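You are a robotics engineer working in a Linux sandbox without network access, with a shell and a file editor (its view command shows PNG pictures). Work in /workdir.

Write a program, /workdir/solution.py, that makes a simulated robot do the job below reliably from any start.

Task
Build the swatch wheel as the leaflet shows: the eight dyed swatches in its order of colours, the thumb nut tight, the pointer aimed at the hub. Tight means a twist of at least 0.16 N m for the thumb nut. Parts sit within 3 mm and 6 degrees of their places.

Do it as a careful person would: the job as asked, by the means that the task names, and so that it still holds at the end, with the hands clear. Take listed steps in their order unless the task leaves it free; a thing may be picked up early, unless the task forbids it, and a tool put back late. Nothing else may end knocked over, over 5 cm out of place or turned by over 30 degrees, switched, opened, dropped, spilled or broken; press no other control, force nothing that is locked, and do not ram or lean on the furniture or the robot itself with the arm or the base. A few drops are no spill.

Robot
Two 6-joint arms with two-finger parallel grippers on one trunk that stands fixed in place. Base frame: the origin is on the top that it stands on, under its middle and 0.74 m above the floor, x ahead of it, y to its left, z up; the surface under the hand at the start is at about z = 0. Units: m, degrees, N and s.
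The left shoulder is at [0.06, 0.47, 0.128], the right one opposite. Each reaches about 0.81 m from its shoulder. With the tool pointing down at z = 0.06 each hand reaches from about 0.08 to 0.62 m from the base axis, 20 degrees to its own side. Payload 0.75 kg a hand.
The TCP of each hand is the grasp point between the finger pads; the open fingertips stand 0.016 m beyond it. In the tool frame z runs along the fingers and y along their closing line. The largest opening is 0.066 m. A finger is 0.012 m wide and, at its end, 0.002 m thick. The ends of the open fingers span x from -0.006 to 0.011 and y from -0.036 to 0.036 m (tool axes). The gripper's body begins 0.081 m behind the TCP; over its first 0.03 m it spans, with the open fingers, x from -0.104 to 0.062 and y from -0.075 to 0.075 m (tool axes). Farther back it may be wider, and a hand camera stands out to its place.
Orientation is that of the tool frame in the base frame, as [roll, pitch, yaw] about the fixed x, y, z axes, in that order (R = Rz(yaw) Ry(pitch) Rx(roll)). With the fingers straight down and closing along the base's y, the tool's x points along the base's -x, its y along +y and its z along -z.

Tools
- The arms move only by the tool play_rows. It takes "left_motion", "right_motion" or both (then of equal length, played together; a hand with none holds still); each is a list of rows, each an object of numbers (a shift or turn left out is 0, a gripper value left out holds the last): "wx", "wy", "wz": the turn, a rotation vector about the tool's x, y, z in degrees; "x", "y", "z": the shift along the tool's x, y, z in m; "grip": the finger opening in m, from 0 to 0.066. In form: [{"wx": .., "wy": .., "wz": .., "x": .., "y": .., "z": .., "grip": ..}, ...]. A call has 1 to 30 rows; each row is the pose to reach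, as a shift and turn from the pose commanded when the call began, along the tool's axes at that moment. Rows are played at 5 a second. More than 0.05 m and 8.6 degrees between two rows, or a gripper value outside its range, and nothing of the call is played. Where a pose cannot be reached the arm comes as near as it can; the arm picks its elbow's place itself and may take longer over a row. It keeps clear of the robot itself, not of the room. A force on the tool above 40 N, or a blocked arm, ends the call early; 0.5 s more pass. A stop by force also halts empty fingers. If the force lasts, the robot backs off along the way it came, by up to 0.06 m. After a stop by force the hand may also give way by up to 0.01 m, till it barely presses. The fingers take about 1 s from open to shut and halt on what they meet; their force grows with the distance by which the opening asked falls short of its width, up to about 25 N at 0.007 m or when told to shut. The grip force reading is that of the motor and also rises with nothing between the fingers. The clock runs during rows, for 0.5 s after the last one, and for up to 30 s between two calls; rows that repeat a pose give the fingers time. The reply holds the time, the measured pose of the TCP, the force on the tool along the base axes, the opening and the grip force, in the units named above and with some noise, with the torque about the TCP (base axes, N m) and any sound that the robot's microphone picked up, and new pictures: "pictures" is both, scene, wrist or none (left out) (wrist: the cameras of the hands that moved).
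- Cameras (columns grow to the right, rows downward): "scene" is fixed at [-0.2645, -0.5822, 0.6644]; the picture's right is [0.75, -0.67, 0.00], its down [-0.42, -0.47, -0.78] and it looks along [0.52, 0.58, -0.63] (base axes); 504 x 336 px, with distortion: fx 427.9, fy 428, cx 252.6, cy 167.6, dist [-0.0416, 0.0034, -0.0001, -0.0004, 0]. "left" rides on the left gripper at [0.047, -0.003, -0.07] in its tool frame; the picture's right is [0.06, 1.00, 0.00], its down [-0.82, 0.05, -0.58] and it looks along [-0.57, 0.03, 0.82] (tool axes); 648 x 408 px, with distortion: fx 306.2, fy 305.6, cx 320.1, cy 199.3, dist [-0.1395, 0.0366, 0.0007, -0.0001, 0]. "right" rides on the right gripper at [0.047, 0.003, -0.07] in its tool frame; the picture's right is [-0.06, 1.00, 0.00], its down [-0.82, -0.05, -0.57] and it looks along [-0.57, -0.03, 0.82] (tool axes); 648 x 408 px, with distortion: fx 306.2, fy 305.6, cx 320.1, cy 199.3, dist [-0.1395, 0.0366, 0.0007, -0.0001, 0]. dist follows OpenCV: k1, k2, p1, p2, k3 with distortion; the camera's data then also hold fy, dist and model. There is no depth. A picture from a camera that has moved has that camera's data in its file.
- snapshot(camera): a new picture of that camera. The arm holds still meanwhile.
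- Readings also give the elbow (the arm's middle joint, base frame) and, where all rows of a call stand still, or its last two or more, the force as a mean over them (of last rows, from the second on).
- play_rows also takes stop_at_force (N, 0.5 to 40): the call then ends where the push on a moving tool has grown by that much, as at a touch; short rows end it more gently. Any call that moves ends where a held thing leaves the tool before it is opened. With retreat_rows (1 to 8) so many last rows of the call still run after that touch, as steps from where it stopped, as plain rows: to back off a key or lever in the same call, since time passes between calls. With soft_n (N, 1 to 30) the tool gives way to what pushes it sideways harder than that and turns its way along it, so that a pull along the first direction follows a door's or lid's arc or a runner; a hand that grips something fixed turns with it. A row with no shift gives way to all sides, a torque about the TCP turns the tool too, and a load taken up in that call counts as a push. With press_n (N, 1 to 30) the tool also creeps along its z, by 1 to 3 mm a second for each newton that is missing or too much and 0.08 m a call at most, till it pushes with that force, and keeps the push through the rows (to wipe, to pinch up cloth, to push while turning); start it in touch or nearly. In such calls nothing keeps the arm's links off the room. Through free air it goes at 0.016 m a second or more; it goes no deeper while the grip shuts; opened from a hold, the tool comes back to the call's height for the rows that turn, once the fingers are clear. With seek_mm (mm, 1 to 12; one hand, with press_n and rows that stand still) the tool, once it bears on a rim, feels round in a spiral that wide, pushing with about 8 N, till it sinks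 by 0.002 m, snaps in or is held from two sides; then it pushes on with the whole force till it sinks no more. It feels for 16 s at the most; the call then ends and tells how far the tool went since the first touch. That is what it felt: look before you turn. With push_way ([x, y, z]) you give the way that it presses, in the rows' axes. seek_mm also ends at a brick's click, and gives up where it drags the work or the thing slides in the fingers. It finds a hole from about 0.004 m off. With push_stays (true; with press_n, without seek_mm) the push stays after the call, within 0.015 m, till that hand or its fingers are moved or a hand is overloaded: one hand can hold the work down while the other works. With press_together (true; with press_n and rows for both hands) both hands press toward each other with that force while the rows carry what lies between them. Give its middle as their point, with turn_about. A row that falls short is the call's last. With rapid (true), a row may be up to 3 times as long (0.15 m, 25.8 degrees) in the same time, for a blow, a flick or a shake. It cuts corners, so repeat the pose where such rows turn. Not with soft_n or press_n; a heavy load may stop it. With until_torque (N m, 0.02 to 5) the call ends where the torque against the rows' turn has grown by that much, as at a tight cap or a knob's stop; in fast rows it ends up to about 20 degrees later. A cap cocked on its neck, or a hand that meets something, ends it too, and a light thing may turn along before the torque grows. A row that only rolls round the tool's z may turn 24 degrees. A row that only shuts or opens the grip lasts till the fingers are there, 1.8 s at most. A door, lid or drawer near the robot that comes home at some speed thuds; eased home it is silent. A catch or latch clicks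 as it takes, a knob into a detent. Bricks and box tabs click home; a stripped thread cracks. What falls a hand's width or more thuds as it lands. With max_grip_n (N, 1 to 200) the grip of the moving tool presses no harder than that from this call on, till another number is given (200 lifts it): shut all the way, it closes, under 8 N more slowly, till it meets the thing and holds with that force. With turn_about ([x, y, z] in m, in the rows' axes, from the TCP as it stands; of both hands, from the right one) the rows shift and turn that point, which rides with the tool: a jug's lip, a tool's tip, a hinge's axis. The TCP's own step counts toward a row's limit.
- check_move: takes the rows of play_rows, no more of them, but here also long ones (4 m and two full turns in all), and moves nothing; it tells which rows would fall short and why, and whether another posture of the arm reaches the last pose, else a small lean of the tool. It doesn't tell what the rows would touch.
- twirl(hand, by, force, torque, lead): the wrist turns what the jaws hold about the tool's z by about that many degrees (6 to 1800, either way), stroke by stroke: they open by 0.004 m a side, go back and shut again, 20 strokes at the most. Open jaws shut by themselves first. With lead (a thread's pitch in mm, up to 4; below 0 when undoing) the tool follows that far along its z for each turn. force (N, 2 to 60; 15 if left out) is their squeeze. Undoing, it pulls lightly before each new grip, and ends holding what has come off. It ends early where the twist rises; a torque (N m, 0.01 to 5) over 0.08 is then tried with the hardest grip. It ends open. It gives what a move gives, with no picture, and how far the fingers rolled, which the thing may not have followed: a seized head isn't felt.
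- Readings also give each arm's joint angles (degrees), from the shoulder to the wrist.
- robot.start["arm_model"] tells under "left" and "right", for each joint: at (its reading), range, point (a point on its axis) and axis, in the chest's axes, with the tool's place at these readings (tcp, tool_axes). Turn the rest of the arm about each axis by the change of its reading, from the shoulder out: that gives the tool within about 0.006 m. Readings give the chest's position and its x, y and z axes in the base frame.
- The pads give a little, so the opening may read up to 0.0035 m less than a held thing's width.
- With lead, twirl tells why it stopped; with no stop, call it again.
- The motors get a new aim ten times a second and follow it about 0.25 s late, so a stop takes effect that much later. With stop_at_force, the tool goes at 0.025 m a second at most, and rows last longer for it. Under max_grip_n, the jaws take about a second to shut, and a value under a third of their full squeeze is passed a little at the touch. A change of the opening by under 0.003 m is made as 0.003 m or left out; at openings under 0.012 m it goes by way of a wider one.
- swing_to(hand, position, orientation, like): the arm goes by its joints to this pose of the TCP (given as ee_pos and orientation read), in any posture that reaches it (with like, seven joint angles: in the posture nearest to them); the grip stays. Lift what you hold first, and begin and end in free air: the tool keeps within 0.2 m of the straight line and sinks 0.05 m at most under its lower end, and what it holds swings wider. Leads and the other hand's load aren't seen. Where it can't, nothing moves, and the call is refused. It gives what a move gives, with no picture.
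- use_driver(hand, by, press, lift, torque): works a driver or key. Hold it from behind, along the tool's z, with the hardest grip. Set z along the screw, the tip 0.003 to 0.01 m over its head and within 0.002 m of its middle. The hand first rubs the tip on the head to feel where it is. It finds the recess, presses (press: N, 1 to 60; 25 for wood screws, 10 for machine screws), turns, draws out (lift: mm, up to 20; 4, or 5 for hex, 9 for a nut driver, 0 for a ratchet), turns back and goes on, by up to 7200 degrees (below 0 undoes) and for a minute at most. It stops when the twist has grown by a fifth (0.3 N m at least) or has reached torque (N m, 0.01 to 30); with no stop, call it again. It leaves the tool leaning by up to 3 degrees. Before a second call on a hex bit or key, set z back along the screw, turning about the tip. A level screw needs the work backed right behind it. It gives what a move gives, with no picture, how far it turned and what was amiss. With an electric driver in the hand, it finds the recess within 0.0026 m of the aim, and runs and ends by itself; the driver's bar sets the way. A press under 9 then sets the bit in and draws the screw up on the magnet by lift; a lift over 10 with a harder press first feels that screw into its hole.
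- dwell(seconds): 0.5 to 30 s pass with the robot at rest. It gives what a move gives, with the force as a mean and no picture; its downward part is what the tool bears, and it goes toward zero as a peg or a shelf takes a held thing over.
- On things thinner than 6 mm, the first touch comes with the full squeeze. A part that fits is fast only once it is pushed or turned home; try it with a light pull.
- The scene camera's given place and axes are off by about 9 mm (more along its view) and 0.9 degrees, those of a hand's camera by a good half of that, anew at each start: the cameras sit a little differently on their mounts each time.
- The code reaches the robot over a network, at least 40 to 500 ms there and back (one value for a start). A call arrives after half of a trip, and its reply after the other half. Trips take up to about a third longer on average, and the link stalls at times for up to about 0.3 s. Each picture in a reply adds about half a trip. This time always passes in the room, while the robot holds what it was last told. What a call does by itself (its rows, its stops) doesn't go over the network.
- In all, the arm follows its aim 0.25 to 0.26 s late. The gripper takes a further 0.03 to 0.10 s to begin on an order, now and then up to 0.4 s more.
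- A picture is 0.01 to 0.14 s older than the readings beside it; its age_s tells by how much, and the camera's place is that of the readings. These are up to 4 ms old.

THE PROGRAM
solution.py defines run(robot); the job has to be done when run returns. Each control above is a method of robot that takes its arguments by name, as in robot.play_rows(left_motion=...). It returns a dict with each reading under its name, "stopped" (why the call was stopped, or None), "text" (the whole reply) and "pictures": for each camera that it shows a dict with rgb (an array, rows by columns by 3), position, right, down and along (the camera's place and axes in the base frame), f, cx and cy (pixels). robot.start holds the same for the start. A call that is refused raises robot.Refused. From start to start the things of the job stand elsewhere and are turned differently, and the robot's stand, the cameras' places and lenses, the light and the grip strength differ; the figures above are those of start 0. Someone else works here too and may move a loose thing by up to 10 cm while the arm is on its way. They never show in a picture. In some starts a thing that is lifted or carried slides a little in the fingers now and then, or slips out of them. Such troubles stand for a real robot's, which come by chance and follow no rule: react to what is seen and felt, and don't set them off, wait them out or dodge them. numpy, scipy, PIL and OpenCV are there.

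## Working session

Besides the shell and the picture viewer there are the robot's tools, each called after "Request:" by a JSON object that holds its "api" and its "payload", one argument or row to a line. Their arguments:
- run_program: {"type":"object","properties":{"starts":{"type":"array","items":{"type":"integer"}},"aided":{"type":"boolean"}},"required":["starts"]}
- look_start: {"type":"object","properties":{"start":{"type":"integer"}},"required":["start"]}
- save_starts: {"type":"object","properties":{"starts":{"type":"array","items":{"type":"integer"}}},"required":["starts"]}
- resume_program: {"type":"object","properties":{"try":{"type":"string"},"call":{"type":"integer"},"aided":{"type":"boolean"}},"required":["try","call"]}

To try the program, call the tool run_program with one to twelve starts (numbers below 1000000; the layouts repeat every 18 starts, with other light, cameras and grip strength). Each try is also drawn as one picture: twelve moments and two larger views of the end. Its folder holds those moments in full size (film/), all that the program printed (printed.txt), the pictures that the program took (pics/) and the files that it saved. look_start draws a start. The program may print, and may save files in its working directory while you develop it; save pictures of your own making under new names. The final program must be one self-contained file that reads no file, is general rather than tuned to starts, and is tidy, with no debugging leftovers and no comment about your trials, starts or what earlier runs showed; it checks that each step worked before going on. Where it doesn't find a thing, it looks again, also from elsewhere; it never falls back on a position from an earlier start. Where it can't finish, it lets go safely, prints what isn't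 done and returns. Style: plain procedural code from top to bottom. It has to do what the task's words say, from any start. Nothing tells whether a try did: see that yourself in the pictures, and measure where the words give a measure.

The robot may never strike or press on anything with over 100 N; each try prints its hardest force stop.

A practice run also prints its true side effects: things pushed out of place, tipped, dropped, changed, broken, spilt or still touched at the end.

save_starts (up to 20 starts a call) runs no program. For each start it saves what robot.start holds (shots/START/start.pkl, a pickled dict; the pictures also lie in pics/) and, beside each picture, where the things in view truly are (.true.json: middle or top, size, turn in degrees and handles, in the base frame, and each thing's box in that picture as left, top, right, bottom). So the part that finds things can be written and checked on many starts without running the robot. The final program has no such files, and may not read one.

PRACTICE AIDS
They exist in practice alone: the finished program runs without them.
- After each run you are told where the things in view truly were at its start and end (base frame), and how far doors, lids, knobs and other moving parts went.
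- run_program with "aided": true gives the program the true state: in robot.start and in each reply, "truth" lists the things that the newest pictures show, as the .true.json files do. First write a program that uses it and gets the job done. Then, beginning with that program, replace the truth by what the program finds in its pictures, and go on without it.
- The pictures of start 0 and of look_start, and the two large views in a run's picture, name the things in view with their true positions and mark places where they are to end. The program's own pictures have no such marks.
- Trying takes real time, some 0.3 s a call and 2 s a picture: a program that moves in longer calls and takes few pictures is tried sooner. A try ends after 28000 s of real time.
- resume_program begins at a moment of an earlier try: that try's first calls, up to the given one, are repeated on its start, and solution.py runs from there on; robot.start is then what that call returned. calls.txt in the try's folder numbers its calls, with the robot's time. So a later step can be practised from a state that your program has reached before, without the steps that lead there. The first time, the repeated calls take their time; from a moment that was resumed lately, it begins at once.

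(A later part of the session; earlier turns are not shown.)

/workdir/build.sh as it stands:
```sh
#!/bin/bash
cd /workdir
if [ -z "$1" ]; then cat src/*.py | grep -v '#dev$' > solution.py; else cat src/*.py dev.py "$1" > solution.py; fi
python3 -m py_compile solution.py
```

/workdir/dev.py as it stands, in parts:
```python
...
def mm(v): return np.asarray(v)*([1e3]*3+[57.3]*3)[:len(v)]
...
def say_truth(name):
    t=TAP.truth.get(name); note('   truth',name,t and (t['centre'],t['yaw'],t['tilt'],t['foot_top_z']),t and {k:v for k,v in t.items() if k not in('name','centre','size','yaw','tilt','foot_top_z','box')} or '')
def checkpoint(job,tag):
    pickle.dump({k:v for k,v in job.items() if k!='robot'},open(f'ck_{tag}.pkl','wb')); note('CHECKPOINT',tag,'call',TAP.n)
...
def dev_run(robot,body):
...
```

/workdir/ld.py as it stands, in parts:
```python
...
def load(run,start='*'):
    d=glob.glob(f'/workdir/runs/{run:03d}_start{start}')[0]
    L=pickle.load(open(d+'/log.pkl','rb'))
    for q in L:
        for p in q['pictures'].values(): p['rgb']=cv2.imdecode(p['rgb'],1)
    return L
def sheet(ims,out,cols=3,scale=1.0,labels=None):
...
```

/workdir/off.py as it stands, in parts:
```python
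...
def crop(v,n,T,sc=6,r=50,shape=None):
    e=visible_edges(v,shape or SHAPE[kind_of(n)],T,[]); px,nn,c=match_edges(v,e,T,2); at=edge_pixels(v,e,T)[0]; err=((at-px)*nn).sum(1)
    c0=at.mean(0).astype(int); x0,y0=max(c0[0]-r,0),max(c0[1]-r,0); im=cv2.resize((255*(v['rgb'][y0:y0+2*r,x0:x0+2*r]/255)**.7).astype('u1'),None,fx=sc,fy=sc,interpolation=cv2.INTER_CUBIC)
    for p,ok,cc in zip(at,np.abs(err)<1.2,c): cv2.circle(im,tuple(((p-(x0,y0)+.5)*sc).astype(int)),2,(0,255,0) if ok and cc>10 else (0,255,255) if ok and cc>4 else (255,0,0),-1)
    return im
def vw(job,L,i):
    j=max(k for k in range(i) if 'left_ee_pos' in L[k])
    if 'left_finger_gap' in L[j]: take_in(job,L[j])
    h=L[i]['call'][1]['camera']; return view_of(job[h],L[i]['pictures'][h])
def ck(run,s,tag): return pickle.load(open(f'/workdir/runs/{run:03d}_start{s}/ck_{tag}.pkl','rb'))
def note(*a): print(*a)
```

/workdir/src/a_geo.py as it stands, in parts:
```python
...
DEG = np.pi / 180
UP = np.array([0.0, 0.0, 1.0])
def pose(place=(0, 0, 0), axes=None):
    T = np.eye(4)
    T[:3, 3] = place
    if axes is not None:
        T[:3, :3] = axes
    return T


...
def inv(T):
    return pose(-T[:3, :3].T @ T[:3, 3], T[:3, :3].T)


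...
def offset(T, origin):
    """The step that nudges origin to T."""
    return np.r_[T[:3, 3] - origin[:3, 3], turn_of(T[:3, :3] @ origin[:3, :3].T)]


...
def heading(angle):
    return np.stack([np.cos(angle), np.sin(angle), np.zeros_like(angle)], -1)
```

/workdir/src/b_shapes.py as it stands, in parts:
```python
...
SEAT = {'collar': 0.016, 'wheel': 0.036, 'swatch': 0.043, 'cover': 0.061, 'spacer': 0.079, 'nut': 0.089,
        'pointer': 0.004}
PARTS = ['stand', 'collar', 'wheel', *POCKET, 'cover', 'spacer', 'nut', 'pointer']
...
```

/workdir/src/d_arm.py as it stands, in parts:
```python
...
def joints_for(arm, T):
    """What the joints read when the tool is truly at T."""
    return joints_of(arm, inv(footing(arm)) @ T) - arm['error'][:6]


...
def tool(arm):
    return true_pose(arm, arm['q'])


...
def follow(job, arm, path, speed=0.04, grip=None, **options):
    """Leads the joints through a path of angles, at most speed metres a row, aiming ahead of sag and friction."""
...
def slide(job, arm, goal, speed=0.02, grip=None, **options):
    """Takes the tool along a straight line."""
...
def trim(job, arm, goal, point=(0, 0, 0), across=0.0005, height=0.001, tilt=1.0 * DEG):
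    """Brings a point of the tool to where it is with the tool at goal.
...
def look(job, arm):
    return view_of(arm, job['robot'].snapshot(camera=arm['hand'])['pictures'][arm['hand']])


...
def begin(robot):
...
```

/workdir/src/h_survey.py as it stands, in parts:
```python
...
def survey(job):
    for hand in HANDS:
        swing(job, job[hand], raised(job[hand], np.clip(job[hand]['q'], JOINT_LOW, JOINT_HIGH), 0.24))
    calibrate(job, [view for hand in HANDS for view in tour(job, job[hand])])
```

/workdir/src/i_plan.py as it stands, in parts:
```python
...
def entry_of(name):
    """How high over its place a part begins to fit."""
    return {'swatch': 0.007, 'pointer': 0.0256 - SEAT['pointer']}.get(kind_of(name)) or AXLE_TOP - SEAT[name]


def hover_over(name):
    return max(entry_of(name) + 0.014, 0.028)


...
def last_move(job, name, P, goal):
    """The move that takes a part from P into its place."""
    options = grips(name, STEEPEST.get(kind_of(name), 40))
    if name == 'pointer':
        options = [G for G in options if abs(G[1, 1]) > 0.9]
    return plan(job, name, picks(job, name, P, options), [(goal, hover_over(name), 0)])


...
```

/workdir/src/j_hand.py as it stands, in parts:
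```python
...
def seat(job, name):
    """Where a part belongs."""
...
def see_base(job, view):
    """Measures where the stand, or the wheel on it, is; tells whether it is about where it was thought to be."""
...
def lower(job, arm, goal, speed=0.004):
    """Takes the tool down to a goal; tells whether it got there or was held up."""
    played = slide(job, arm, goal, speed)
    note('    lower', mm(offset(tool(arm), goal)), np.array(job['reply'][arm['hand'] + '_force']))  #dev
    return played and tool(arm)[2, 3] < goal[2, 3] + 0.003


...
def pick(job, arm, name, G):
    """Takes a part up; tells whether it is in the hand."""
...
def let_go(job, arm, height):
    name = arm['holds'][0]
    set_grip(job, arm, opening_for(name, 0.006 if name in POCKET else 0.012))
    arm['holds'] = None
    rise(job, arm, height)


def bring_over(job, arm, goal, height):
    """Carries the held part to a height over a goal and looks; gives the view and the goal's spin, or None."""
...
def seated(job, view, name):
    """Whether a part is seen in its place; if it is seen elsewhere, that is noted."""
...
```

```bash
cd /workdir; cat > t20.py <<'EOF'
from off import *
L=load(18,0); job=ck(18,0,'nut')
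for i in (93,104,111):
    q=L[i]; print(i,q['call'], [(t['name'],t['centre'],t['yaw'],t['tilt'],t.get('size')) for t in q.get('truth') or [] if 'stand' in t['name'] or 'pointer' in t['name'] or 'wheel' in t['name'] or 'nut' in t['name']])
ims=[L[i]['pictures']['right']['rgb'] for i in (91,93,111)]
sheet(ims,'tmp/pv.png',2,1.4,[91,93,111])
EOF
python3 t20.py; cat ld.py; cat shots/0/pics/*scene*.true.json | head -c 3000
```

```text
93 ('snapshot', {'camera': 'right'}) [('wheel stand', [0.331, 0.044, 0.057], -87.0, 0, [0.204, 0.14, 0.097]), ('ribbed wheel', [0.33, 0.076, 0.057], 91.0, 0, [0.196, 0.196, 0.025]), ('pointer post', [0.332, -0.028, 0.082], -90.0, 1, [0.043, 0.014, 0.067]), ('thumb nut', [0.329, 0.075, 0.107], -7.0, 0, [0.032, 0.032, 0.017])]
104 ('snapshot', {'camera': 'right'}) [('wheel stand', [0.331, 0.044, 0.057], -87.0, 0, [0.204, 0.14, 0.097]), ('ribbed wheel', [0.33, 0.076, 0.057], 91.0, 0, [0.196, 0.196, 0.025]), ('pointer post', [0.335, -0.025, 0.082], -87.0, 1, [0.043, 0.014, 0.067]), ('thumb nut', [0.329, 0.075, 0.107], -7.0, 0, [0.032, 0.032, 0.017])]
111 ('snapshot', {'camera': 'right'}) [('wheel stand', [0.331, 0.044, 0.057], -87.0, 0, [0.204, 0.14, 0.097]), ('ribbed wheel', [0.33, 0.076, 0.057], 91.0, 0, [0.196, 0.196, 0.025]), ('pointer post', [0.335, -0.027, 0.082], -87.0, 1, [0.043, 0.014, 0.067]), ('thumb nut', [0.329, 0.075, 0.107], -7.0, 0, [0.032, 0.032, 0.017])]
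import pickle,cv2,numpy as np,glob
def load(run,start='*'):
    d=glob.glob(f'/workdir/runs/{run:03d}_start{start}')[0]
    L=pickle.load(open(d+'/log.pkl','rb'))
    for q in L:
        for p in q['pictures'].values(): p['rgb']=cv2.imdecode(p['rgb'],1)
    return L
def sheet(ims,out,cols=3,scale=1.0,labels=None):
    o=[]
    for i,im in enumerate(ims):
        im=im[:,:,::-1].copy()
        if scale!=1: im=cv2.resize(im,None,fx=scale,fy=scale,interpolation=cv2.INTER_CUBIC if scale>1 else cv2.INTER_AREA)
        if labels: cv2.putText(im,str(labels[i]),(3,14),0,0.5,(0,255,255),1)
        o.append(im)
    h=max(i.shape[0] for i in o); w=max(i.shape[1] for i in o)
    o=[np.pad(i,((0,h-i.shape[0]),(0,w-i.shape[1]),(0,0))) for i in o]
    while len(o)%cols: o.append(np.zeros_like(o[0]))
    cv2.imwrite(out,np.vstack([np.hstack(o[i:i+cols]) for i in range(0,len(o),cols)]))
def plot(series,w=260,h=190,title=''):
    im=np.full((h,w,3),255,'u1'); X=np.concatenate([s[0] for s in series]); Y=np.concatenate([s[1] for s in series])
    x0,x1,y0,y1=X.min(),X.max()+1e-9,Y.min(),Y.max()+1e-9
    f=lambda x,y:np.c_[8+(x-x0)/(x1-x0)*(w-16),h-16-(y-y0)/(y1-y0)*(h-32)].astype('i4')
    if y0<0<y1: cv2.polylines(im,[f(np.array([x0,x1]),np.zeros(2))],False,(180,180,180))
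    for s,c in zip(series,[(200,0,0),(0,0,220),(0,150,0),(0,0,0),(200,0,200),(0,150,150)]*5):
        P=f(np.asarray(s[0]),np.asarray(s[1]))
        if len(s)>2: cv2.polylines(im,[P],False,c)
        for p in P: cv2.circle(im,tuple(map(int,p)),2,c,-1)
    cv2.putText(im,f'{title} y {y0:.2f}..{y1:.2f}',(2,11),0,0.4,(0,0,0)); cv2.putText(im,f'x {x0:.2f}..{x1:.2f}',(2,h-3),0,0.4,(0,0,0))
    cv2.rectangle(im,(0,0),(w-1,h-1),(0,0,0)); return im
{"time_s": 0.0, "things": [{"name": "wheel stand", "centre": [0.335, 0.038, 0.057], "size": [0.204, 0.14, 0.097], "yaw": -90.0, "tilt": 0, "foot_top_z": [0.009, 0.106], "box": [237, 119, 307, 180]}, {"name": "bearing collar", "centre": [0.256, 0.263, 0.019], "size": [0.04, 0.04, 0.02], "yaw": 47.0, "tilt": 0, "foot_top_z": [0.009, 0.029], "box": [188, 121, 203, 135]}, {"name": "ribbed wheel", "centre": [0.356, 0.432, 0.021], "size": [0.196, 0.196, 0.025], "yaw": -107.0, "tilt": 0, "foot_top_z": [0.009, 0.034], "box": [159, 78, 223, 113]}, {"name": "red swatch", "centre": [0.347, -0.213, 0.018], "size": [0.055, 0.065, 0.018], "yaw": 167.0, "tilt": 0, "foot_top_z": [0.009, 0.027], "box": [336, 196, 368, 222]}, {"name": "orange swatch", "centre": [0.206, -0.095, 0.016], "size": [0.055, 0.065, 0.018], "yaw": -160.0, "tilt": 14, "foot_top_z": [-0.002, 0.034], "box": [252, 194, 282, 221]}, {"name": "yellow swatch", "centre": [0.45, -0.22, 0.018], "size": [0.055, 0.065, 0.018], "yaw": -15.0, "tilt": 0, "foot_top_z": [0.009, 0.027], "box": [371, 174, 402, 197]}, {"name": "green swatch", "centre": [0.205, -0.322, 0.016], "size": [0.055, 0.065, 0.018], "yaw": -25.0, "tilt": 14, "foot_top_z": [-0.002, 0.034], "box": [334, 252, 370, 285]}, {"name": "teal swatch", "centre": [0.355, -0.125, 0.018], "size": [0.055, 0.065, 0.018], "yaw": 175.0, "tilt":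 0, "foot_top_z": [0.009, 0.027], "box": [310, 174, 339, 198]}, {"name": "blue swatch", "centre": [0.487, -0.111, 0.018], "size": [0.055, 0.065, 0.018], "yaw": 7.0, "tilt": 0, "foot_top_z": [0.009, 0.027], "box": [347, 148, 374, 168]}, {"name": "purple swatch", "centre": [0.26, -0.22, 0.018], "size": [0.055, 0.065, 0.018], "yaw": 165.0, "tilt": 0, "foot_top_z": [0.009, 0.027], "box": [312, 216, 345, 243]}, {"name": "pink swatch", "centre": [0.383, -0.326, 0.018], "size": [0.055, 0.065, 0.018], "yaw": 26.0, "tilt": 0, "foot_top_z": [0.009, 0.027], "box": [392, 213, 407, 237]}, {"name": "hub cover", "centre": [0.353, 0.227, 0.018], "size": [0.086, 0.086, 0.018], "yaw": -76.0, "tilt": 0, "foot_top_z": [0.009, 0.027], "box": [216, 114, 247, 133]}, {"name": "hub spacer", "centre": [0.479, -0.031, 0.014], "size": [0.022, 0.022, 0.01], "yaw": -114.0, "tilt": 0, "foot_top_z": [0.009, 0.019], "box": [326, 144, 336, 151]}, {"name": "pointer post", "centre": [0.489, -0.34, 0.043], "size": [0.043, 0.014, 0.067], "yaw": -38.0, "tilt": 0, "foot_top_z": [0.009, 0.076]}, {"name": "thumb nut", "centre": [0.454, 0.04, 0.018], "size": [0.032, 0.032, 0.017], "yaw": 5.0, "tilt": 0, "foot_top_z": [0.009, 0.026], "box": [299, 132, 311, 142]}, {"name": "swatch board", "centre": [0.365, 0.06, 0.005], "size": [0.86, 0.3, 0.009], "yaw": -90.0, "tilt": 0, "foot_top_z": [0.0, 0.009], "box": [142, 75, 412, 290]}]}
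```

View /workdir/tmp/pv.png

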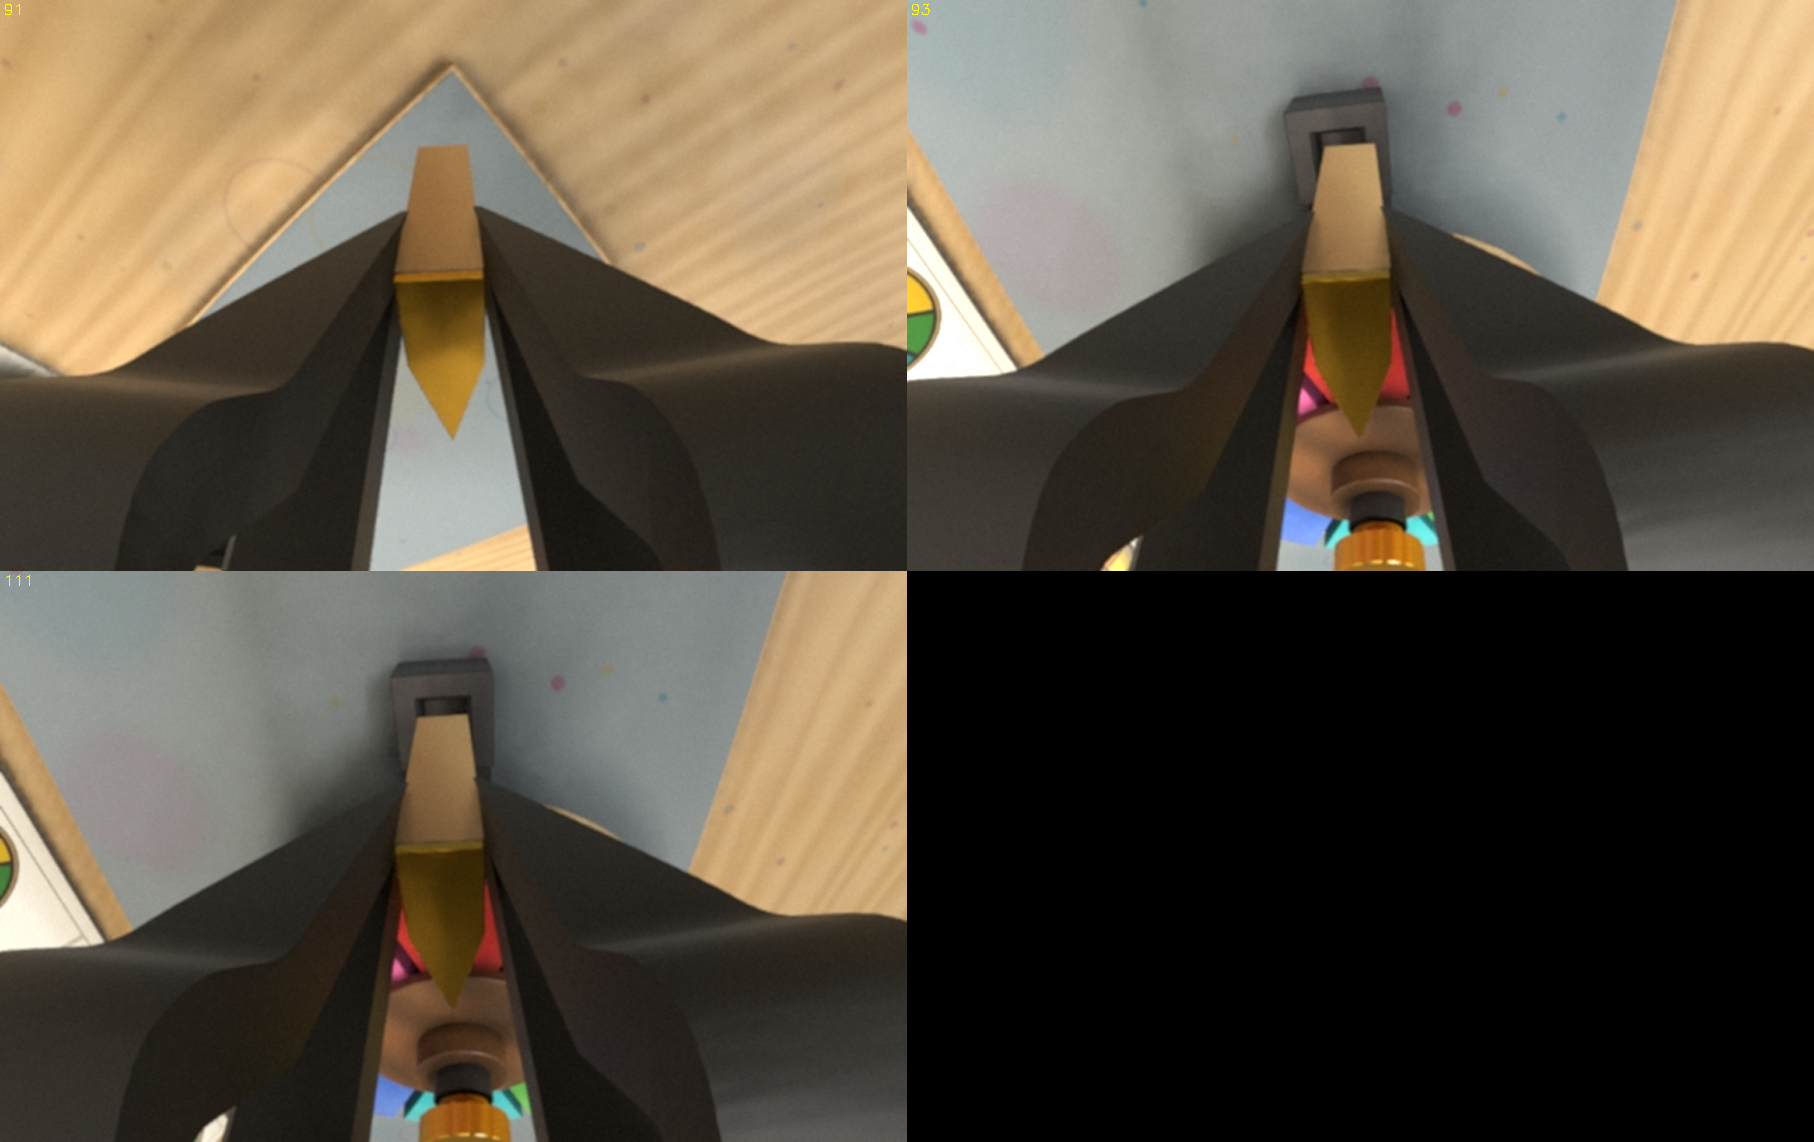

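```bash
cd /workdir; cat > x7.py <<'EOF'
def body(robot):
    job=begin(robot); survey(job); checkpoint(job,'survey')
    name='pointer'
    _,arm,G,goal=last_move(job,name,job['at'][name],seat(job,name))
    pick(job,arm,name,G)
    entry=entry_of(name)
    def foot(goal): return mm(offset(tool(arm)@arm['holds'][1],goal@arm['holds'][1]))
    def say(t,goal): note('   ',t,foot(goal),np.array(job['reply'][arm['hand']+'_force']))
    for k,(dx,dy) in enumerate([(0,0),(2,0),(-2,0),(0,2),(0,-2),(2.5,2.5),(-2.5,-2.5),(0,0)]):
        over=bring_over(job,arm,seat(job,name),hover_over(name)); see_base(job,over[0])
        if k==0: checkpoint(job,'over')
        held=arm['holds'][1]; true=seat(job,name)@over[1]@inv(held); goal=pose((dx*1e-3,dy*1e-3,0))@true
        note('TRIAL',dx,dy)
        lower(job,arm,pose((entry+0.005)*UP)@goal)
        trim(job,arm,pose((entry+0.003)*UP)@goal,held[:3,3],height=0.0015); say('trimmed',pose(entry*UP)@true)
        if k==0: look(job,arm)
        low=pose((entry-0.007)*UP)@goal
        slide(job,arm,low,0.004); say('lowered',pose(entry*UP)@true)
        for radius in (0.001,0.002,0.003,0.004):
            if tool(arm)[2,3]<low[2,3]+0.003: break
            follow(job,arm,[joints_for(arm,pose(radius*heading(a*DEG))@low) for a in np.arange(0,400,30.)]+[joints_for(arm,low)]); say(f'circle {radius}',pose(entry*UP)@true)
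        if k==7:
            for d in (12,17,21,24,27,30):
                slide(job,arm,pose((entry-d*1e-3)*UP)@goal,0.004); say(f'deep {d}',pose(entry*UP)@true)
            let_go(job,arm,0.05); v=look(job,arm); say_truth('pointer'); say_truth('stand'); see_base(job,v); seated(job,v,name)
        else: slide(job,arm,pose(hover_over(name)*UP)@goal,0.008)
def run(robot): dev_run(robot,body)
EOF
./build.sh x7.py
```

```text
(no output)
```

Request:
{"api": "run_program", "payload": {
  "starts": [0,1],
  "aided": true
}}

```text
start 0: the program ran to its end; ended at 313 s after 147 calls; force stops 0; side effects: none; picture: runs/019_start0/film.png
truly, at the start (base frame, m): wheel stand middle [0.335, 0.038, 0.057], turned -90.0 degrees; bearing collar middle [0.256, 0.263, 0.019], turned 47.0 degrees; ribbed wheel middle [0.356, 0.432, 0.021], turned -107.0 degrees; red swatch middle [0.347, -0.213, 0.018], turned 167.0 degrees; orange swatch middle [0.206, -0.095, 0.016], turned -160.0 degrees; yellow swatch middle [0.45, -0.22, 0.018], turned -15.0 degrees; green swatch middle [0.205, -0.322, 0.016], turned -25.0 degrees; teal swatch middle [0.355, -0.125, 0.018], turned 175.0 degrees; blue swatch middle [0.487, -0.111, 0.018], turned 7.0 degrees; purple swatch middle [0.26, -0.22, 0.018], turned 165.0 degrees; pink swatch middle [0.383, -0.326, 0.018], turned 26.0 degrees; hub cover middle [0.353, 0.227, 0.018], turned -76.0 degrees; hub spacer middle [0.479, -0.031, 0.014], turned -114.0 degrees; pointer post middle [0.489, -0.34, 0.043], turned -38.0 degrees; thumb nut middle [0.454, 0.04, 0.018], turned 5.0 degrees; swatch board middle [0.365, 0.06, 0.005], turned -90.0 degrees
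truly, at the end (base frame, m): wheel stand middle [0.335, 0.038, 0.057], turned -90.0 degrees; bearing collar middle [0.256, 0.263, 0.019], turned 47.0 degrees; ribbed wheel middle [0.356, 0.432, 0.021], turned -107.0 degrees; red swatch middle [0.347, -0.213, 0.018], turned 167.0 degrees; orange swatch middle [0.206, -0.095, 0.016], turned -160.0 degrees; yellow swatch middle [0.45, -0.22, 0.018], turned -15.0 degrees; green swatch middle [0.204, -0.322, 0.016], turned -24.0 degrees; teal swatch middle [0.355, -0.125, 0.018], turned 175.0 degrees; blue swatch middle [0.487, -0.111, 0.018], turned 7.0 degrees; purple swatch middle [0.26, -0.22, 0.018], turned 165.0 degrees; pink swatch middle [0.384, -0.326, 0.018], turned 26.0 degrees; hub cover middle [0.353, 0.227, 0.018], turned -76.0 degrees; hub spacer middle [0.479, -0.031, 0.014], turned -114.0 degrees; pointer post middle [0.336, -0.033, 0.051], turned -90.0 degrees; thumb nut middle [0.454, 0.04, 0.018], turned 5.0 degrees; swatch board middle [0.365, 0.06, 0.005], turned -90.0 degrees

start 1: the program ran to its end; ended at 314 s after 151 calls; force stops 0; side effects: none; picture: runs/019_start1/film.png
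truly, at the start (base frame, m): wheel stand middle [0.285, -0.012, 0.057], turned -90.0 degrees; bearing collar middle [0.116, -0.139, 0.01], turned -57.0 degrees; ribbed wheel middle [0.268, 0.397, 0.021], turned 28.0 degrees; red swatch middle [0.305, -0.27, 0.018], turned 0.0 degrees; orange swatch middle [0.21, -0.175, 0.018], turned -170.0 degrees; yellow swatch middle [0.4, -0.27, 0.018], turned -15.0 degrees; green swatch middle [0.191, -0.373, 0.018], turned -73.0 degrees; teal swatch middle [0.305, -0.175, 0.018], turned 175.0 degrees; blue swatch middle [0.423, -0.15, 0.018], turned 12.0 degrees; purple swatch middle [0.21, -0.27, 0.018], turned 165.0 degrees; pink swatch middle [0.319, -0.373, 0.018], turned -117.0 degrees; hub cover middle [0.421, 0.2, 0.018], turned 11.0 degrees; pointer post middle [0.445, -0.391, 0.043], turned 178.0 degrees; thumb nut middle [0.444, -0.055, 0.018], turned 77.0 degrees
truly, at the end (base frame, m): wheel stand middle [0.285, -0.012, 0.057], turned -90.0 degrees; bearing collar middle [0.116, -0.139, 0.01], turned -57.0 degrees; ribbed wheel middle [0.268, 0.397, 0.021], turned 28.0 degrees; red swatch middle [0.305, -0.27, 0.018], turned 0.0 degrees; orange swatch middle [0.21, -0.175, 0.018], turned -170.0 degrees; yellow swatch middle [0.4, -0.27, 0.018], turned -15.0 degrees; green swatch middle [0.191, -0.373, 0.018], turned -73.0 degrees; teal swatch middle [0.305, -0.175, 0.018], turned 175.0 degrees; blue swatch middle [0.423, -0.15, 0.018], turned 12.0 degrees; purple swatch middle [0.21, -0.27, 0.018], turned 165.0 degrees; pink swatch middle [0.319, -0.373, 0.018], turned -117.0 degrees; hub cover middle [0.421, 0.2, 0.018], turned 11.0 degrees; hub spacer middle [0.418, 0.041, 0.014], turned -123.0 degrees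; pointer post middle [0.286, -0.083, 0.051], turned -90.0 degrees; thumb nut middle [0.444, -0.055, 0.018], turned 77.0 degrees; swatch board middle [0.315, 0.01, 0.005], turned -90.0 degrees
```

```bash
cd /workdir; cut -c1-150 runs/019_start0/notes.txt | grep -v 'put \|held\|  lower '; cut -c1-150 runs/019_start1/notes.txt | grep -v 'put \|held\|  lower \|  trim '
```

```text
[51 130s] CHECKPOINT survey call 51
[51 130s] pick pointer right [  15.76   24.55   86.25   -1.1    70.24 -125.69]
[53 158s]   loose pointer 0.9885057 87 [ 0.13 -0.26 -0.36  0.   -0.06 -0.22]
[54 160s]     trim 0 [ 0.61 -0.47  1.19  0.09 -0.08  0.03]
[56 164s]     trim 1 [-0.84 -0.52 -0.14 -0.07  0.54 -0.01]
[61 171s]   base 0.93472207 93 [-0.22 -0.01  0.08 -0.25 -0.06  0.05]
[61 171s] CHECKPOINT over call 61
[61 171s] TRIAL 0 0
[67 180s]     trim 5 [ 0.63  0.43 -0.6  -0.24 -0.24  0.25]
[67 180s]     trimmed [ 0.63  0.43  2.4  -0.24 -0.24  0.25] [2.1 3.7 0.1]
[69 182s]     lowered [-0.04 -0.29 -7.88  0.06 -0.25  0.21] [1.8 4.  3.3]
[72 185s]   base 0.9412967 90 [-0.06 -0.03 -0.08  0.02  0.04 -0.03]
[72 185s] TRIAL 2 0
[75 190s]     trim 2 [-0.26 -0.53  1.16  0.13  0.18 -0.09]
[75 190s]     trimmed [ 1.74 -0.53  4.16  0.13  0.18 -0.09] [0.3 0.9 0.4]
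[76 192s]     lowered [ 1.05  0.85 -2.62  0.42 -0.12 -0.01] [ 0.9  2.1 11.6]
[77 196s]     circle 0.001 [ 1.05  0.85 -2.73  0.32 -0.12  0.09] [2.8 2.8 2.4]
[78 200s]     circle 0.002 [ 1.15  0.85 -2.74  0.23 -0.12  0.2 ] [1.  1.7 4. ]
[79 204s]     circle 0.003 [ 1.55  0.43 -8.15 -0.07  0.08  0.18] [5.2 6.8 0.5]
[82 207s]   base 0.9513404 93 [-0.02  0.03 -0.03  0.    0.02  0.01]
[82 207s] TRIAL -2 0
[90 218s]     trim 7 [ 0.57  0.44 -0.6  -0.18  0.58 -0.32]
[90 218s]     trimmed [-1.43  0.44  2.4  -0.18  0.58 -0.32] [0.6 2.9 0.3]
[91 220s]     lowered [ 0.21 -0.39 -5.    0.01 -0.02 -0.24] [4.7 4.9 1.1]
[94 223s]   base 0.93476593 92 [ 0.1   0.01  0.1   0.05 -0.04 -0.03]
[94 223s] TRIAL 0 2
[97 228s]     trim 2 [ 0.4  -0.03  0.33  0.14  0.11  0.21]
[97 228s]     trimmed [0.4  1.97 3.33 0.14 0.11 0.21] [-0.3 -0.3  1.5]
[98 229s]     lowered [ 0.11  1.25 -2.08  0.04  0.11  0.29] [ 1.7  2.7 10.1]
[99 233s]     circle 0.001 [ 0.81  0.74 -2.58  0.03 -0.09  0.19] [ 1.  -1.   1.9]
[100 237s]     circle 0.002 [ 1.    0.53 -6.19 -0.36  0.11  0.29] [2.5 3.5 0. ]
[103 241s]   base 0.9588827 92 [ 0.22  0.08 -0.09 -0.12 -0.02 -0.02]
[103 241s] TRIAL 0 -2
[107 246s]     trim 3 [ 0.57  0.24  0.13 -0.17 -0.22  0.23]
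[107 246s]     trimmed [ 0.57 -1.76  3.13 -0.17 -0.22  0.23] [ 1.5  1.2 -0.1]
[108 248s]     lowered [-0.2  -0.68 -6.44  0.42 -0.24  0.09] [2.6 4.  3.2]
[111 251s]   base 0.9439416 93 [-0.22  0.12  0.11  0.1   0.02  0.03]
[111 251s] TRIAL 2.50 2.50
[116 258s]     trim 4 [-0.09 -0.22  0.57  0.29 -0.14  0.02]
[116 258s]     trimmed [ 2.41  2.28  3.57  0.29 -0.14  0.02] [0.8 1.2 0.2]
[117 260s]     lowered [ 2.81  1.96 -1.13  0.19 -0.24  0.01] [0.1 0.  9.7]
[118 264s]     circle 0.001 [ 2.72  2.07 -1.13  0.29 -0.14  0.11] [2.4 3.6 6.4]
[119 268s]     circle 0.002 [ 3.03  2.47 -1.23  0.29 -0.15  0.21] [1.  1.2 2.8]
[120 272s]     circle 0.003 [ 1.39  1.35 -6.45 -0.3   0.37  0.09] [3.2 3.7 1.9]
[123 275s]   base 0.9682846 87 [-0.01  0.14  0.02 -0.07  0.04  0.06]
[123 275s] TRIAL -2.50 -2.50
[128 282s]     trim 4 [ 0.52  0.06  1.32  0.16  0.13 -0.15]
[128 282s]     trimmed [-1.98 -2.44  4.32  0.16  0.13 -0.15] [ 3.   4.5 -1.2]
[129 284s]     lowered [-0.54 -1.26 -2.06  0.56 -0.28  0.03] [1.9 0.7 5.7]
[130 288s]     circle 0.001 [-0.24 -0.77 -5.17  0.36 -0.28  0.02] [ 1.2  2.6 -1.6]
[133 291s]   base 0.97423744 93 [ 0.04  0.   -0.01  0.11  0.02  0.01]
[133 291s] TRIAL 0 0
[137 297s]     trim 3 [-0.09  0.53 -0.31  0.8  -0.56  0.09]
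[137 297s]     trimmed [-0.09  0.53  2.69  0.8  -0.56  0.09] [4.7 6.6 0.4]
[138 299s]     lowered [ 0.1   0.11 -4.53  0.31 -0.26  0.08] [-4.5 -7.  -0.4]
[139 300s]     deep 12 [ -0.21   0.1  -10.64   0.11   0.05  -0.14] [1.2 0.5 1.7]
[140 302s]     deep 17 [  0.71  -0.03 -15.24   0.2   -0.26  -0.05] [0.6 0.3 2.8]
[141 303s]     deep 21 [  0.52  -0.03 -18.04   0.11  -0.16   0.05] [0.5 0.1 6.1]
[142 305s]     deep 24 [  0.62  -0.03 -18.13   0.21  -0.16  -0.06] [-0.2 -1.9  8.9]
[143 306s]     deep 27 [  0.83   0.17 -18.22   0.4   -0.26  -0.06] [-1.6 -2.6 12.5]
[144 308s]     deep 30 [  1.14   0.27 -18.32   0.5   -0.37  -0.06] [ 0.3 -1.3 17.4]
[147 312s]    truth pointer ([0.336, -0.033, 0.051], -90.0, 0, [0.017, 0.084]) 
[147 312s]    truth stand ([0.335, 0.038, 0.057], -90.0, 0, [0.009, 0.106]) 
[147 312s]   base 0.8505439 167 [ 0.04  0.04 -0.17  0.11 -0.05 -0.05]
[147 312s]   seated? pointer 1.0 0.82258064 57 [ 0.95  0.52  3.59  0.72 -0.49 -0.2 ] [ 0.95  0.52  3.59  0.72 -0.49 -0.2 ]
[147 312s] real 385.67 cpu 34.02
[51 122s] CHECKPOINT survey call 51
[51 122s] pick pointer right [ 11.51  10.62 107.85   1.37  60.96  16.13]
[53 147s]   loose pointer 0.9453835 99 [-1.11  0.21  0.24  0.34 -0.11 -0.37]
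[60 158s]   base 0.8892151 103 [ 0.71  0.    0.16 -0.02 -0.14 -0.03]
[60 158s] CHECKPOINT over call 60
[60 158s] TRIAL 0 0
[63 162s]     trimmed [-0.56  0.29  3.52 -0.2   0.12  0.03] [-0.2  0.2 -0.5]
[65 164s]     lowered [ 1.04  1.09 -1.99  0.38 -0.3  -0.05] [ 0.3  0.3 13.2]
[66 168s]     circle 0.001 [ 0.84  0.79 -2.09  0.47 -0.41  0.06] [3.1 3.  3.6]
[67 171s]     circle 0.002 [ 0.53  0.89 -2.5   0.38 -0.2   0.06] [2.7 1.3 5.4]
[68 175s]     circle 0.003 [ 0.4   0.46 -6.99  0.1   0.02 -0.03] [3.4 4.  0.7]
[71 178s]   base 0.929708 103 [-0.32 -0.18 -0.02 -0.04  0.06  0.07]
[71 178s] TRIAL 2 0
[76 184s]     trimmed [ 2.49  0.42  2.6  -0.4  -0.02 -0.08] [0.6 2.  0.5]
[77 186s]     lowered [ 1.35  1.84 -2.15  0.31  0.06 -0.03] [-1.2  0.7 11.3]
[78 190s]     circle 0.001 [ 1.16  1.44 -2.55  0.4  -0.14  0.16] [1.6 2.7 4.9]
[79 194s]     circle 0.002 [ 0.68  1.43 -2.94  0.2  -0.14  0.06] [1.9 3.1 4.2]
[80 197s]     circle 0.003 [ 0.53  1.01 -6.94  0.02  0.18  0.18] [ 3.3  5.3 -0.3]
[83 201s]   base 0.94627357 104 [-0.03 -0.28 -0.11 -0.07  0.1   0.07]
[83 201s] TRIAL -2 0
[84 202s]     trimmed [-1.62  0.04  3.27 -0.27 -0.03 -0.  ] [3.4 5.  0.6]
[85 204s]     lowered [-1.33  0.76 -2.55  0.43 -0.35 -0.08] [0.4 0.2 9.3]
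[86 208s]     circle 0.001 [-0.85  0.03 -6.03  0.13 -0.23 -0.17] [ 2.1  2.3 -0.5]
[89 211s]   base 0.9574463 105 [-0.02  0.25  0.03  0.07 -0.01 -0.04]
[89 211s] TRIAL 0 2
[98 221s]     trimmed [ 0.27  2.03  3.02 -0.07 -0.24 -0.18] [-1.3 -0.8  0.1]
[99 222s]     lowered [ 1.04  3.94 -0.22  0.62 -0.46  0.03] [-0.8  0.5 13.8]
[100 226s]     circle 0.001 [ 1.54  4.64 -0.12  0.62 -0.46  0.03] [2.2 3.1 4.9]
[101 230s]     circle 0.002 [ 1.31  4.65 -0.24  0.93 -0.26  0.06] [3.2 2.8 7.1]
[102 234s]     circle 0.003 [ 1.42  4.24 -0.33  0.63 -0.25  0.05] [2.6 3.6 7.2]
[103 238s]     circle 0.004 [ 2.33  4.95 -0.33  0.82 -0.47 -0.16] [3.6 4.3 6. ]
[106 241s]   base 0.96875 96 [ 0.23  0.23  0.05 -0.01 -0.04  0.  ]
[106 241s] TRIAL 0 -2
[108 244s]     trimmed [ 0.27 -2.4   3.08 -0.05  0.19  0.17] [-1.3 -2.5 -0.9]
[109 245s]     lowered [-0.44 -1.42 -6.32  0.05 -0.    0.3 ] [0.2 0.3 1. ]
[112 248s]   base 0.9756655 97 [-0.2  -0.13  0.01  0.04 -0.    0.1 ]
[112 248s] TRIAL 2.50 2.50
[118 255s]     trimmed [ 3.07  2.71  3.42 -0.02 -0.29  0.26] [-0.4  0.2 -0.9]
[119 257s]     lowered [ 3.45  5.12  0.17  0.68 -0.42  0.18] [ 1.   1.5 14.3]
[120 261s]     circle 0.001 [ 3.74  5.54  0.15  1.17 -0.63  0.08] [2.9 3.8 7.4]
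[121 264s]     circle 0.002 [ 3.64  5.53  0.16  0.78 -0.32  0.19] [2.8 4.  7.8]
[122 268s]     circle 0.003 [ 3.54  5.33  0.06  0.78 -0.32  0.09] [3.5 3.6 7.7]
[123 272s]     circle 0.004 [ 3.94  6.13 -0.04  0.78 -0.32  0.09] [3.4 3.1 6.6]
[126 275s]   base 0.9555935 104 [-0.08  0.13 -0.   -0.01  0.04 -0.01]
[126 275s] TRIAL -2.50 -2.50
[128 278s]     trimmed [-2.42 -2.58  3.74  0.09  0.19 -0.13] [-0.6 -1.3  0.5]
[129 279s]     lowered [-0.94 -1.2  -5.27  0.48 -0.21 -0.1 ] [1.8 1.5 2.4]
[132 283s]   base 0.96938777 98 [ 0.29  0.01 -0.03 -0.05 -0.07 -0.06]
[132 283s] TRIAL 0 0
[138 290s]     trimmed [-0.71 -0.35  3.7  -0.18  0.31 -0.09] [-1.4  0.  -0.9]
[139 291s]     lowered [ 0.87  0.34 -1.5   0.2  -0.19  0.1 ] [-0.6 -0.6 11.3]
[140 295s]     circle 0.001 [ 0.76  0.44 -1.81  0.39 -0.29  0.2 ] [0.9 1.6 3.5]
[141 299s]     circle 0.002 [ 0.67  0.64 -2.32  0.4  -0.2   0.01] [2.5 2.4 5.5]
[142 303s]     circle 0.003 [ 0.05  0.73 -7.11  0.11  0.02  0.03] [ 2.8  4.2 -0.6]
[143 304s]     deep 12 [ -0.16   0.21 -11.2    0.01   0.03   0.05] [0.9 0.6 2.1]
[144 305s]     deep 17 [ -0.07   0.6  -16.19  -0.08   0.04   0.06] [0.7 0.5 2.2]
[145 306s]     deep 21 [ -0.08   0.8  -17.8    0.02   0.04   0.07] [-0.2  1.2  8. ]
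[146 308s]     deep 24 [  0.02   1.2  -17.9    0.12  -0.07   0.07] [-0.1  0.2 13.3]
[147 309s]     deep 27 [  0.22   1.5  -18.01   0.41  -0.28   0.16] [-1.6 -1.1 16.7]
[148 311s]     deep 30 [  0.61   2.11 -18.22   0.7   -0.39   0.16] [-2.4 -4.4 18.3]
[151 314s]    truth pointer ([0.286, -0.083, 0.051], -90.0, 0, [0.017, 0.084]) 
[151 314s]    truth stand ([0.285, -0.012, 0.057], -90.0, 0, [0.009, 0.106]) 
[151 314s]   base 0.81979066 155 [ 0.26  0.21  0.1   0.11 -0.07 -0.02]
[151 314s]   seated? pointer 0.66030186 0.61702126 88 [-0.41 -0.74 -4.17  1.55 -0.02  2.15] [0.53 0.81 0.09 0.02 0.14 0.51]
[151 314s] real 413.67 cpu 34.87
```

```bash
cd /workdir
cut -c1-170 runs/017_start0/notes.txt | head -40; grep -n 'twist\|TEXT\|base\|trim' runs/018_start0/notes.txt | cut -c1-220 | head -60
```

```text
[1 982s] gripped [ 0.   -0.2  -0.19  0.05 -0.19 -0.1 ] q6 -159.74 lag 0.00 gap 30.40 25.00 [2.3, -2.0, 4.2] [0.02, 0.14, -0.02]
[2 984s] turned [ -0.1   -0.2   -0.19   0.14  -0.19 -14.9 ] q6 -144.94 lag 0.20 gap 30.40 24.90 [-0.9, 1.3, 1.2] [-0.08, 0.07, 0.06]
[3 985s] turned [ -0.09  -0.2   -0.29   0.27  -0.26 -29.8 ] q6 -130.08 lag 0.34 gap 30.40 24.60 [-1.2, 0.8, 1.1] [-0.06, 0.04, 0.11]
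[4 986s] turned [ -0.19  -0.1   -0.29   0.34  -0.23 -44.8 ] q6 -115.07 lag 0.33 gap 30.40 25.10 [-3.0, 2.9, 0.4] [-0.07, 0.05, 0.1]
[5 987s] turned [ -0.2   -0.1   -0.29   0.35  -0.25 -49.8 ] q6 -110.06 lag 0.33 gap 30.40 25.10 [-1.9, 2.9, 1.2] [-0.03, 0.08, 0.07]
[6 988s] turned [ -0.19  -0.1   -0.29   0.37  -0.17 -54.7 ] q6 -105.14 lag 0.40 gap 30.40 24.80 [-3.4, 3.6, -0.9] [-0.07, 0.01, 0.07]
[7 990s] turned [ -0.19  -0.1   -0.39   0.46  -0.22 -59.4 ] q6 -100.49 lag 0.75 gap 30.40 24.70 [-3.6, 4.6, 0.6] [-0.11, 0.06, 0.11]
[8 991s] turned [ -0.19  -0.    -0.39   0.47  -0.13 -64.59] q6 -95.26 lag 0.52 gap 30.40 25.10 [-3.9, 4.2, -0.1] [-0.05, 0.0, 0.11]
[9 991s] [-160.0, -90.0, 89.0, 93.0, -49.0] [0.335, 0.07, 0.107]
[10 992s] turned [ -0.19  -0.    -0.39   0.48  -0.05 -69.59] q6 -90.24 lag 0.51 gap 30.40 24.90 [-1.4, 1.7, 2.5] [-0.03, 0.05, 0.14]
[11 994s] turned [  0.01   0.1   -0.39   0.55  -0.11 -74.29] q6 -85.56 lag 0.82 gap 30.40 25.10 [-1.5, 1.6, 1.0] [-0.05, 0.04, 0.25]
[12 995s] turned [  0.21   0.2   -0.48   0.61  -0.18 -79.1 ] q6 -80.77 lag 1.03 gap 30.30 24.70 [-2.2, 0.5, 0.9] [0.02, 0.03, 0.29]
[13 995s] [-172.0, -90.0, 89.0, 93.0, -49.0] [0.335, 0.07, 0.107]
[14 996s] turned [  0.41   0.2   -0.38   0.71  -0.15 -84.1 ] q6 -75.79 lag 1.05 gap 30.30 24.50 [-2.9, 2.6, -0.6] [-0.03, 0.0, 0.29]
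[15 998s] turned [  0.91   0.3   -0.48   0.75  -0.23 -88.9 ] q6 -70.95 lag 1.21 gap 30.30 25.10 [-2.2, 2.8, -0.2] [-0.1, -0.05, 0.33]
[16 999s] turned [  0.91   0.2   -0.48   0.74  -0.15 -94.1 ] q6 -65.74 lag 1.00 gap 30.30 25.00 [-3.9, 4.9, -0.8] [-0.11, -0.06, 0.32]
[17 999s] [175.0, -90.0, 89.0, 93.0, -49.0] [0.335, 0.07, 0.107]
[18 1001s] turned [  0.91   0.1   -0.48   0.73  -0.08 -98.8 ] q6 -61.03 lag 1.29 gap 30.30 25.00 [-3.4, 2.3, -0.8] [-0.1, -0.06, 0.48]
[19 1002s] turned [  -0.59   -0.2    -0.49    0.62    0.07 -103.89] q6 -56.04 lag 1.30 gap 30.80 25.50 [-2.5, 1.7, 6.7] [-0.01, 0.0, 0.48]
[20 1003s] turned [  -1.68    0.3    -0.49    0.6     0.32 -109.09] q6 -50.90 lag 1.16 gap 30.90 25.10 [-1.5, -0.1, 4.9] [-0.04, -0.03, 0.42]
[21 1003s] [172.0, -90.0, 89.0, 93.0, -49.0] [0.336, 0.07, 0.107]
[22 1005s] turned [  -2.98    0.6    -0.69    0.58    0.76 -114.69] q6 -45.41 lag 0.67 gap 30.60 24.80 [-3.0, 4.1, 5.1] [-0.04, -0.01, 0.26]
[23 1006s] turned [  -3.08    0.9    -0.69    0.5     0.77 -119.49] q6 -40.58 lag 0.84 gap 30.20 25.10 [-3.1, 3.5, 6.2] [0.14, -0.05, 0.29]
[24 1007s] turned [  -2.88    1.2    -0.69    0.5     0.87 -124.39] q6 -35.66 lag 0.92 gap 30.00 25.00 [-3.4, 3.6, 5.8] [0.14, -0.04, 0.38]
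[25 1007s] [171.0, -92.0, 87.0, 91.0, -50.0] [0.338, 0.069, 0.107]
[26 1009s] turned [  -2.78    1.6    -0.69    0.4     0.9  -129.39] q6 -30.60 lag 0.86 gap 29.30 24.90 [-3.4, 2.5, 3.2] [0.05, 0.12, 0.3]
[27 1010s] turned [  -1.99    2.21   -0.68    0.3     0.93 -134.09] q6 -25.76 lag 1.02 gap 28.70 24.50 [-3.9, 3.2, 5.5] [0.17, -0.01, 0.4]
[28 1012s] turned [  -1.68    3.11   -0.86    0.5     1.22 -139.89] q6 -20.01 lag 0.27 gap 27.40 25.00 [-6.2, 7.8, 4.2] [-0.01, -0.16, 0.17]
[29 1012s] [169.0, -94.0, 86.0, 90.0, -52.0] [0.341, 0.067, 0.107]
[29 1012s] real 86.64 cpu 0.31
4:[3 858s]     trim 0 [ 0.9   0.45 -2.45 -0.09 -0.11 -0.07]
6:[4 860s]     trim 0 [ 0.81  0.59 -0.74 -0.12 -0.21 -0.01]
10:[10 873s]   base 0.8389669 396 [-0.32 -0.17 -0.13  0.41 -0.3   0.26]
12:[14 879s]     trim 3 [ 0.61  0.31 -1.13  0.13  0.18  0.07]
14:[17 886s]   TEXT play_rows stopped in row 9 (left hand): the torque grew by the amount asked; the commanded pose is now the measured one stopped in row 9 (left hand): the torque grew by the amount asked; the commanded
15:[18 888s]     twist -89.99 -0.00 0.11 29.30
16:[21 900s]     twist 159.79 -0.05 0.11 29.30
17:[24 906s]   base 0.71841204 374 [-4.89  3.99  0.1  -0.17  0.31  2.38]
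18:[28 912s]     trim 4 [ 0.16 -0.93 -0.93 -0.21 -0.41 -0.  ]
19:[32 928s]     twist 159.29 -0.02 0.09 30.40
20:[35 933s]   base 0.7512689 390 [-0.76  1.07 -0.03 -0.02  0.11  0.16]
21:[35 933s]     trim 0 [-0.12 -0.21  0.38  0.1  -0.05 -0.  ]
22:[39 950s]     twist 158.87 0.03 0.06 31.10
23:[42 956s]   base 0.7758846 404 [-0.11  0.07  0.06  0.03 -0.01 -0.03]
24:[46 961s]     trim 4 [ 0.4  -0.87 -0.94  0.27 -0.23 -0.04]
25:[50 976s]     twist 159.46 0.04 0.06 30.30
26:[53 982s]   base 0.7721508 384 [ 0.07 -0.02  0.01 -0.03  0.   -0.  ]
27:[53 982s]     trim 0 [ 0.44 -0.46  0.63  0.2  -0.15 -0.  ]
28:[57 998s]     twist 159.66 0.00 0.06 31.20
29:[60 1004s]   base 0.74991244 382 [ 0.    0.04  0.   -0.03  0.02  0.03]
30:[62 1006s]     trim 2 [-0.28  0.68 -0.24  0.56 -0.18  0.08]
31:[66 1022s]     twist 159.56 0.06 0.05 30.30
32:[69 1027s]   base 0.7315544 362 [-0.02  0.11 -0.1  -0.01 -0.02  0.01]
33:[69 1027s]     trim 0 [-0.65 -0.39 -0.01  0.42 -0.23 -0.  ]
34:[71 1037s]   TEXT play_rows stopped in row 24 (left hand): the torque grew by the amount asked; the commanded pose is now the measured one stopped in row 24 (left hand): the torque grew by the amount asked; the comman
35:[72 1038s]     twist 31.00 0.21 0.06 31.20
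36:[73 1039s]     twist 35.23 0.31 0.06 31.20
37:[74 1040s]     twist 38.98 0.20 0.06 31.10
38:[75 1042s]     twist 43.32 0.09 0.06 30.60
39:[76 1043s]   TEXT play_rows stopped in row 3 (left hand): the torque grew by the amount asked; the commanded pose is now the measured one stopped in row 3 (left hand): the torque grew by the amount asked; the commande
40:[77 1044s]     twist 55.82 0.26 0.06 30.30
41:[80 1048s]   base 0.8667895 446 [ 0.2   0.26 -0.08 -0.17 -0.27 -0.25]
48:[86 1066s]     trim 0 [ 1.12  1.07  1.66 -0.   -0.12  0.02]
50:[88 1069s]     trim 1 [ 0.05  0.32 -0.26 -0.19  0.14  0.08]
54:[93 1077s]   base 0.7532121 217 [-0.68 -0.35  0.98  0.02  0.05  0.24]
57:[100 1087s]     trim 6 [-0.12  0.58  1.19 -0.63  0.51 -0.04]
61:[104 1092s]   base 0.72875816 244 [ 0.12 -0.09  0.03 -0.18 -0.01  0.08]
64:[107 1097s]     trim 2 [ 0.44 -0.22 -1.11 -0.85  0.52 -0.08]
68:[111 1102s]   base 0.73871225 243 [ 0.07  0.17 -0.16  0.16  0.01 -0.08]
71:[117 1110s]     trim 5 [ 0.45  0.58  0.64 -0.34  0.4  -0.06]
```

```bash
cd /workdir; sed -i "s/'pointer': 0.004}/'pointer': 0.008}/" src/b_shapes.py src/a_geo.py; grep -n "'pointer': 0.008" src/*.py; cat > t20.py <<'EOF'
from off import *
ims=[]
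for s in (0,1):
    L=load(19,s); job=ck(19,s,'over'); i=len(L)-1
    job['right']['holds']=None
    v=vw(job,L,i); see_base(job,v); job['at']['pointer']=seat(job,'pointer')
    ims.append(cv2.resize(v['rgb'],None,fx=1.4,fy=1.4)); ims.append(crop(v,'pointer',job['at']['pointer'],3,95))
    for dz in (0,0.002,-0.002,0.004):
        job['at']['pointer']=pose(dz*UP)@seat(job,'pointer'); print(seated(job,v,'pointer'))
sheet(ims,'tmp/pv.png',2,1)
EOF
python3 t20.py
```

```text
src/b_shapes.py:9:        'pointer': 0.008}
  base 0.87964803 145 [ 0.12  0.37 -0.05  0.08 -0.    0.01]
  seated? pointer 1.0 1.0 60 [ 0.12  0.03 -0.51  0.39  0.15 -0.21] [ 0.26 -0.59 -0.03  0.01  0.01 -0.28]
True
  seated? pointer 1.0 1.0 60 [ 0.08 -0.15 -0.35  0.29  0.19 -0.23] [ 0.26 -0.6  -0.03  0.01  0.01 -0.27]
True
  seated? pointer 1.0 1.0 58 [ 0.14  0.37 -0.75  0.6   0.15 -0.2 ] [ 0.26 -0.59 -0.04  0.02  0.01 -0.28]
True
  seated? pointer 1.0 1.0 62 [ 0.02 -0.37 -0.19  0.15  0.24 -0.22] [ 0.25 -0.61 -0.03  0.01  0.01 -0.27]
True
  base 0.86074805 133 [0.11 0.29 0.   0.06 0.03 0.05]
  seated? pointer 0.96938777 0.96938777 98 [-0.08 -1.8   1.44  0.26  0.16 -0.7 ] [ 0.12 -1.34  0.1   0.01  0.08 -0.79]
True
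  seated? pointer 0.96524996 0.96938777 100 [-0.05 -1.87  1.6   0.28  0.12 -0.74] [ 0.12 -1.34  0.1   0.01  0.08 -0.8 ]
True
  seated? pointer 0.96938777 0.96938777 98 [-0.1  -1.73  1.32  0.27  0.19 -0.67] [ 0.12 -1.33  0.1   0.02  0.08 -0.79]
True
  seated? pointer 0.9549951 0.96938777 100 [-0.06 -1.95  1.71  0.27  0.11 -0.75] [ 0.12 -1.34  0.1   0.01  0.08 -0.79]
True
```

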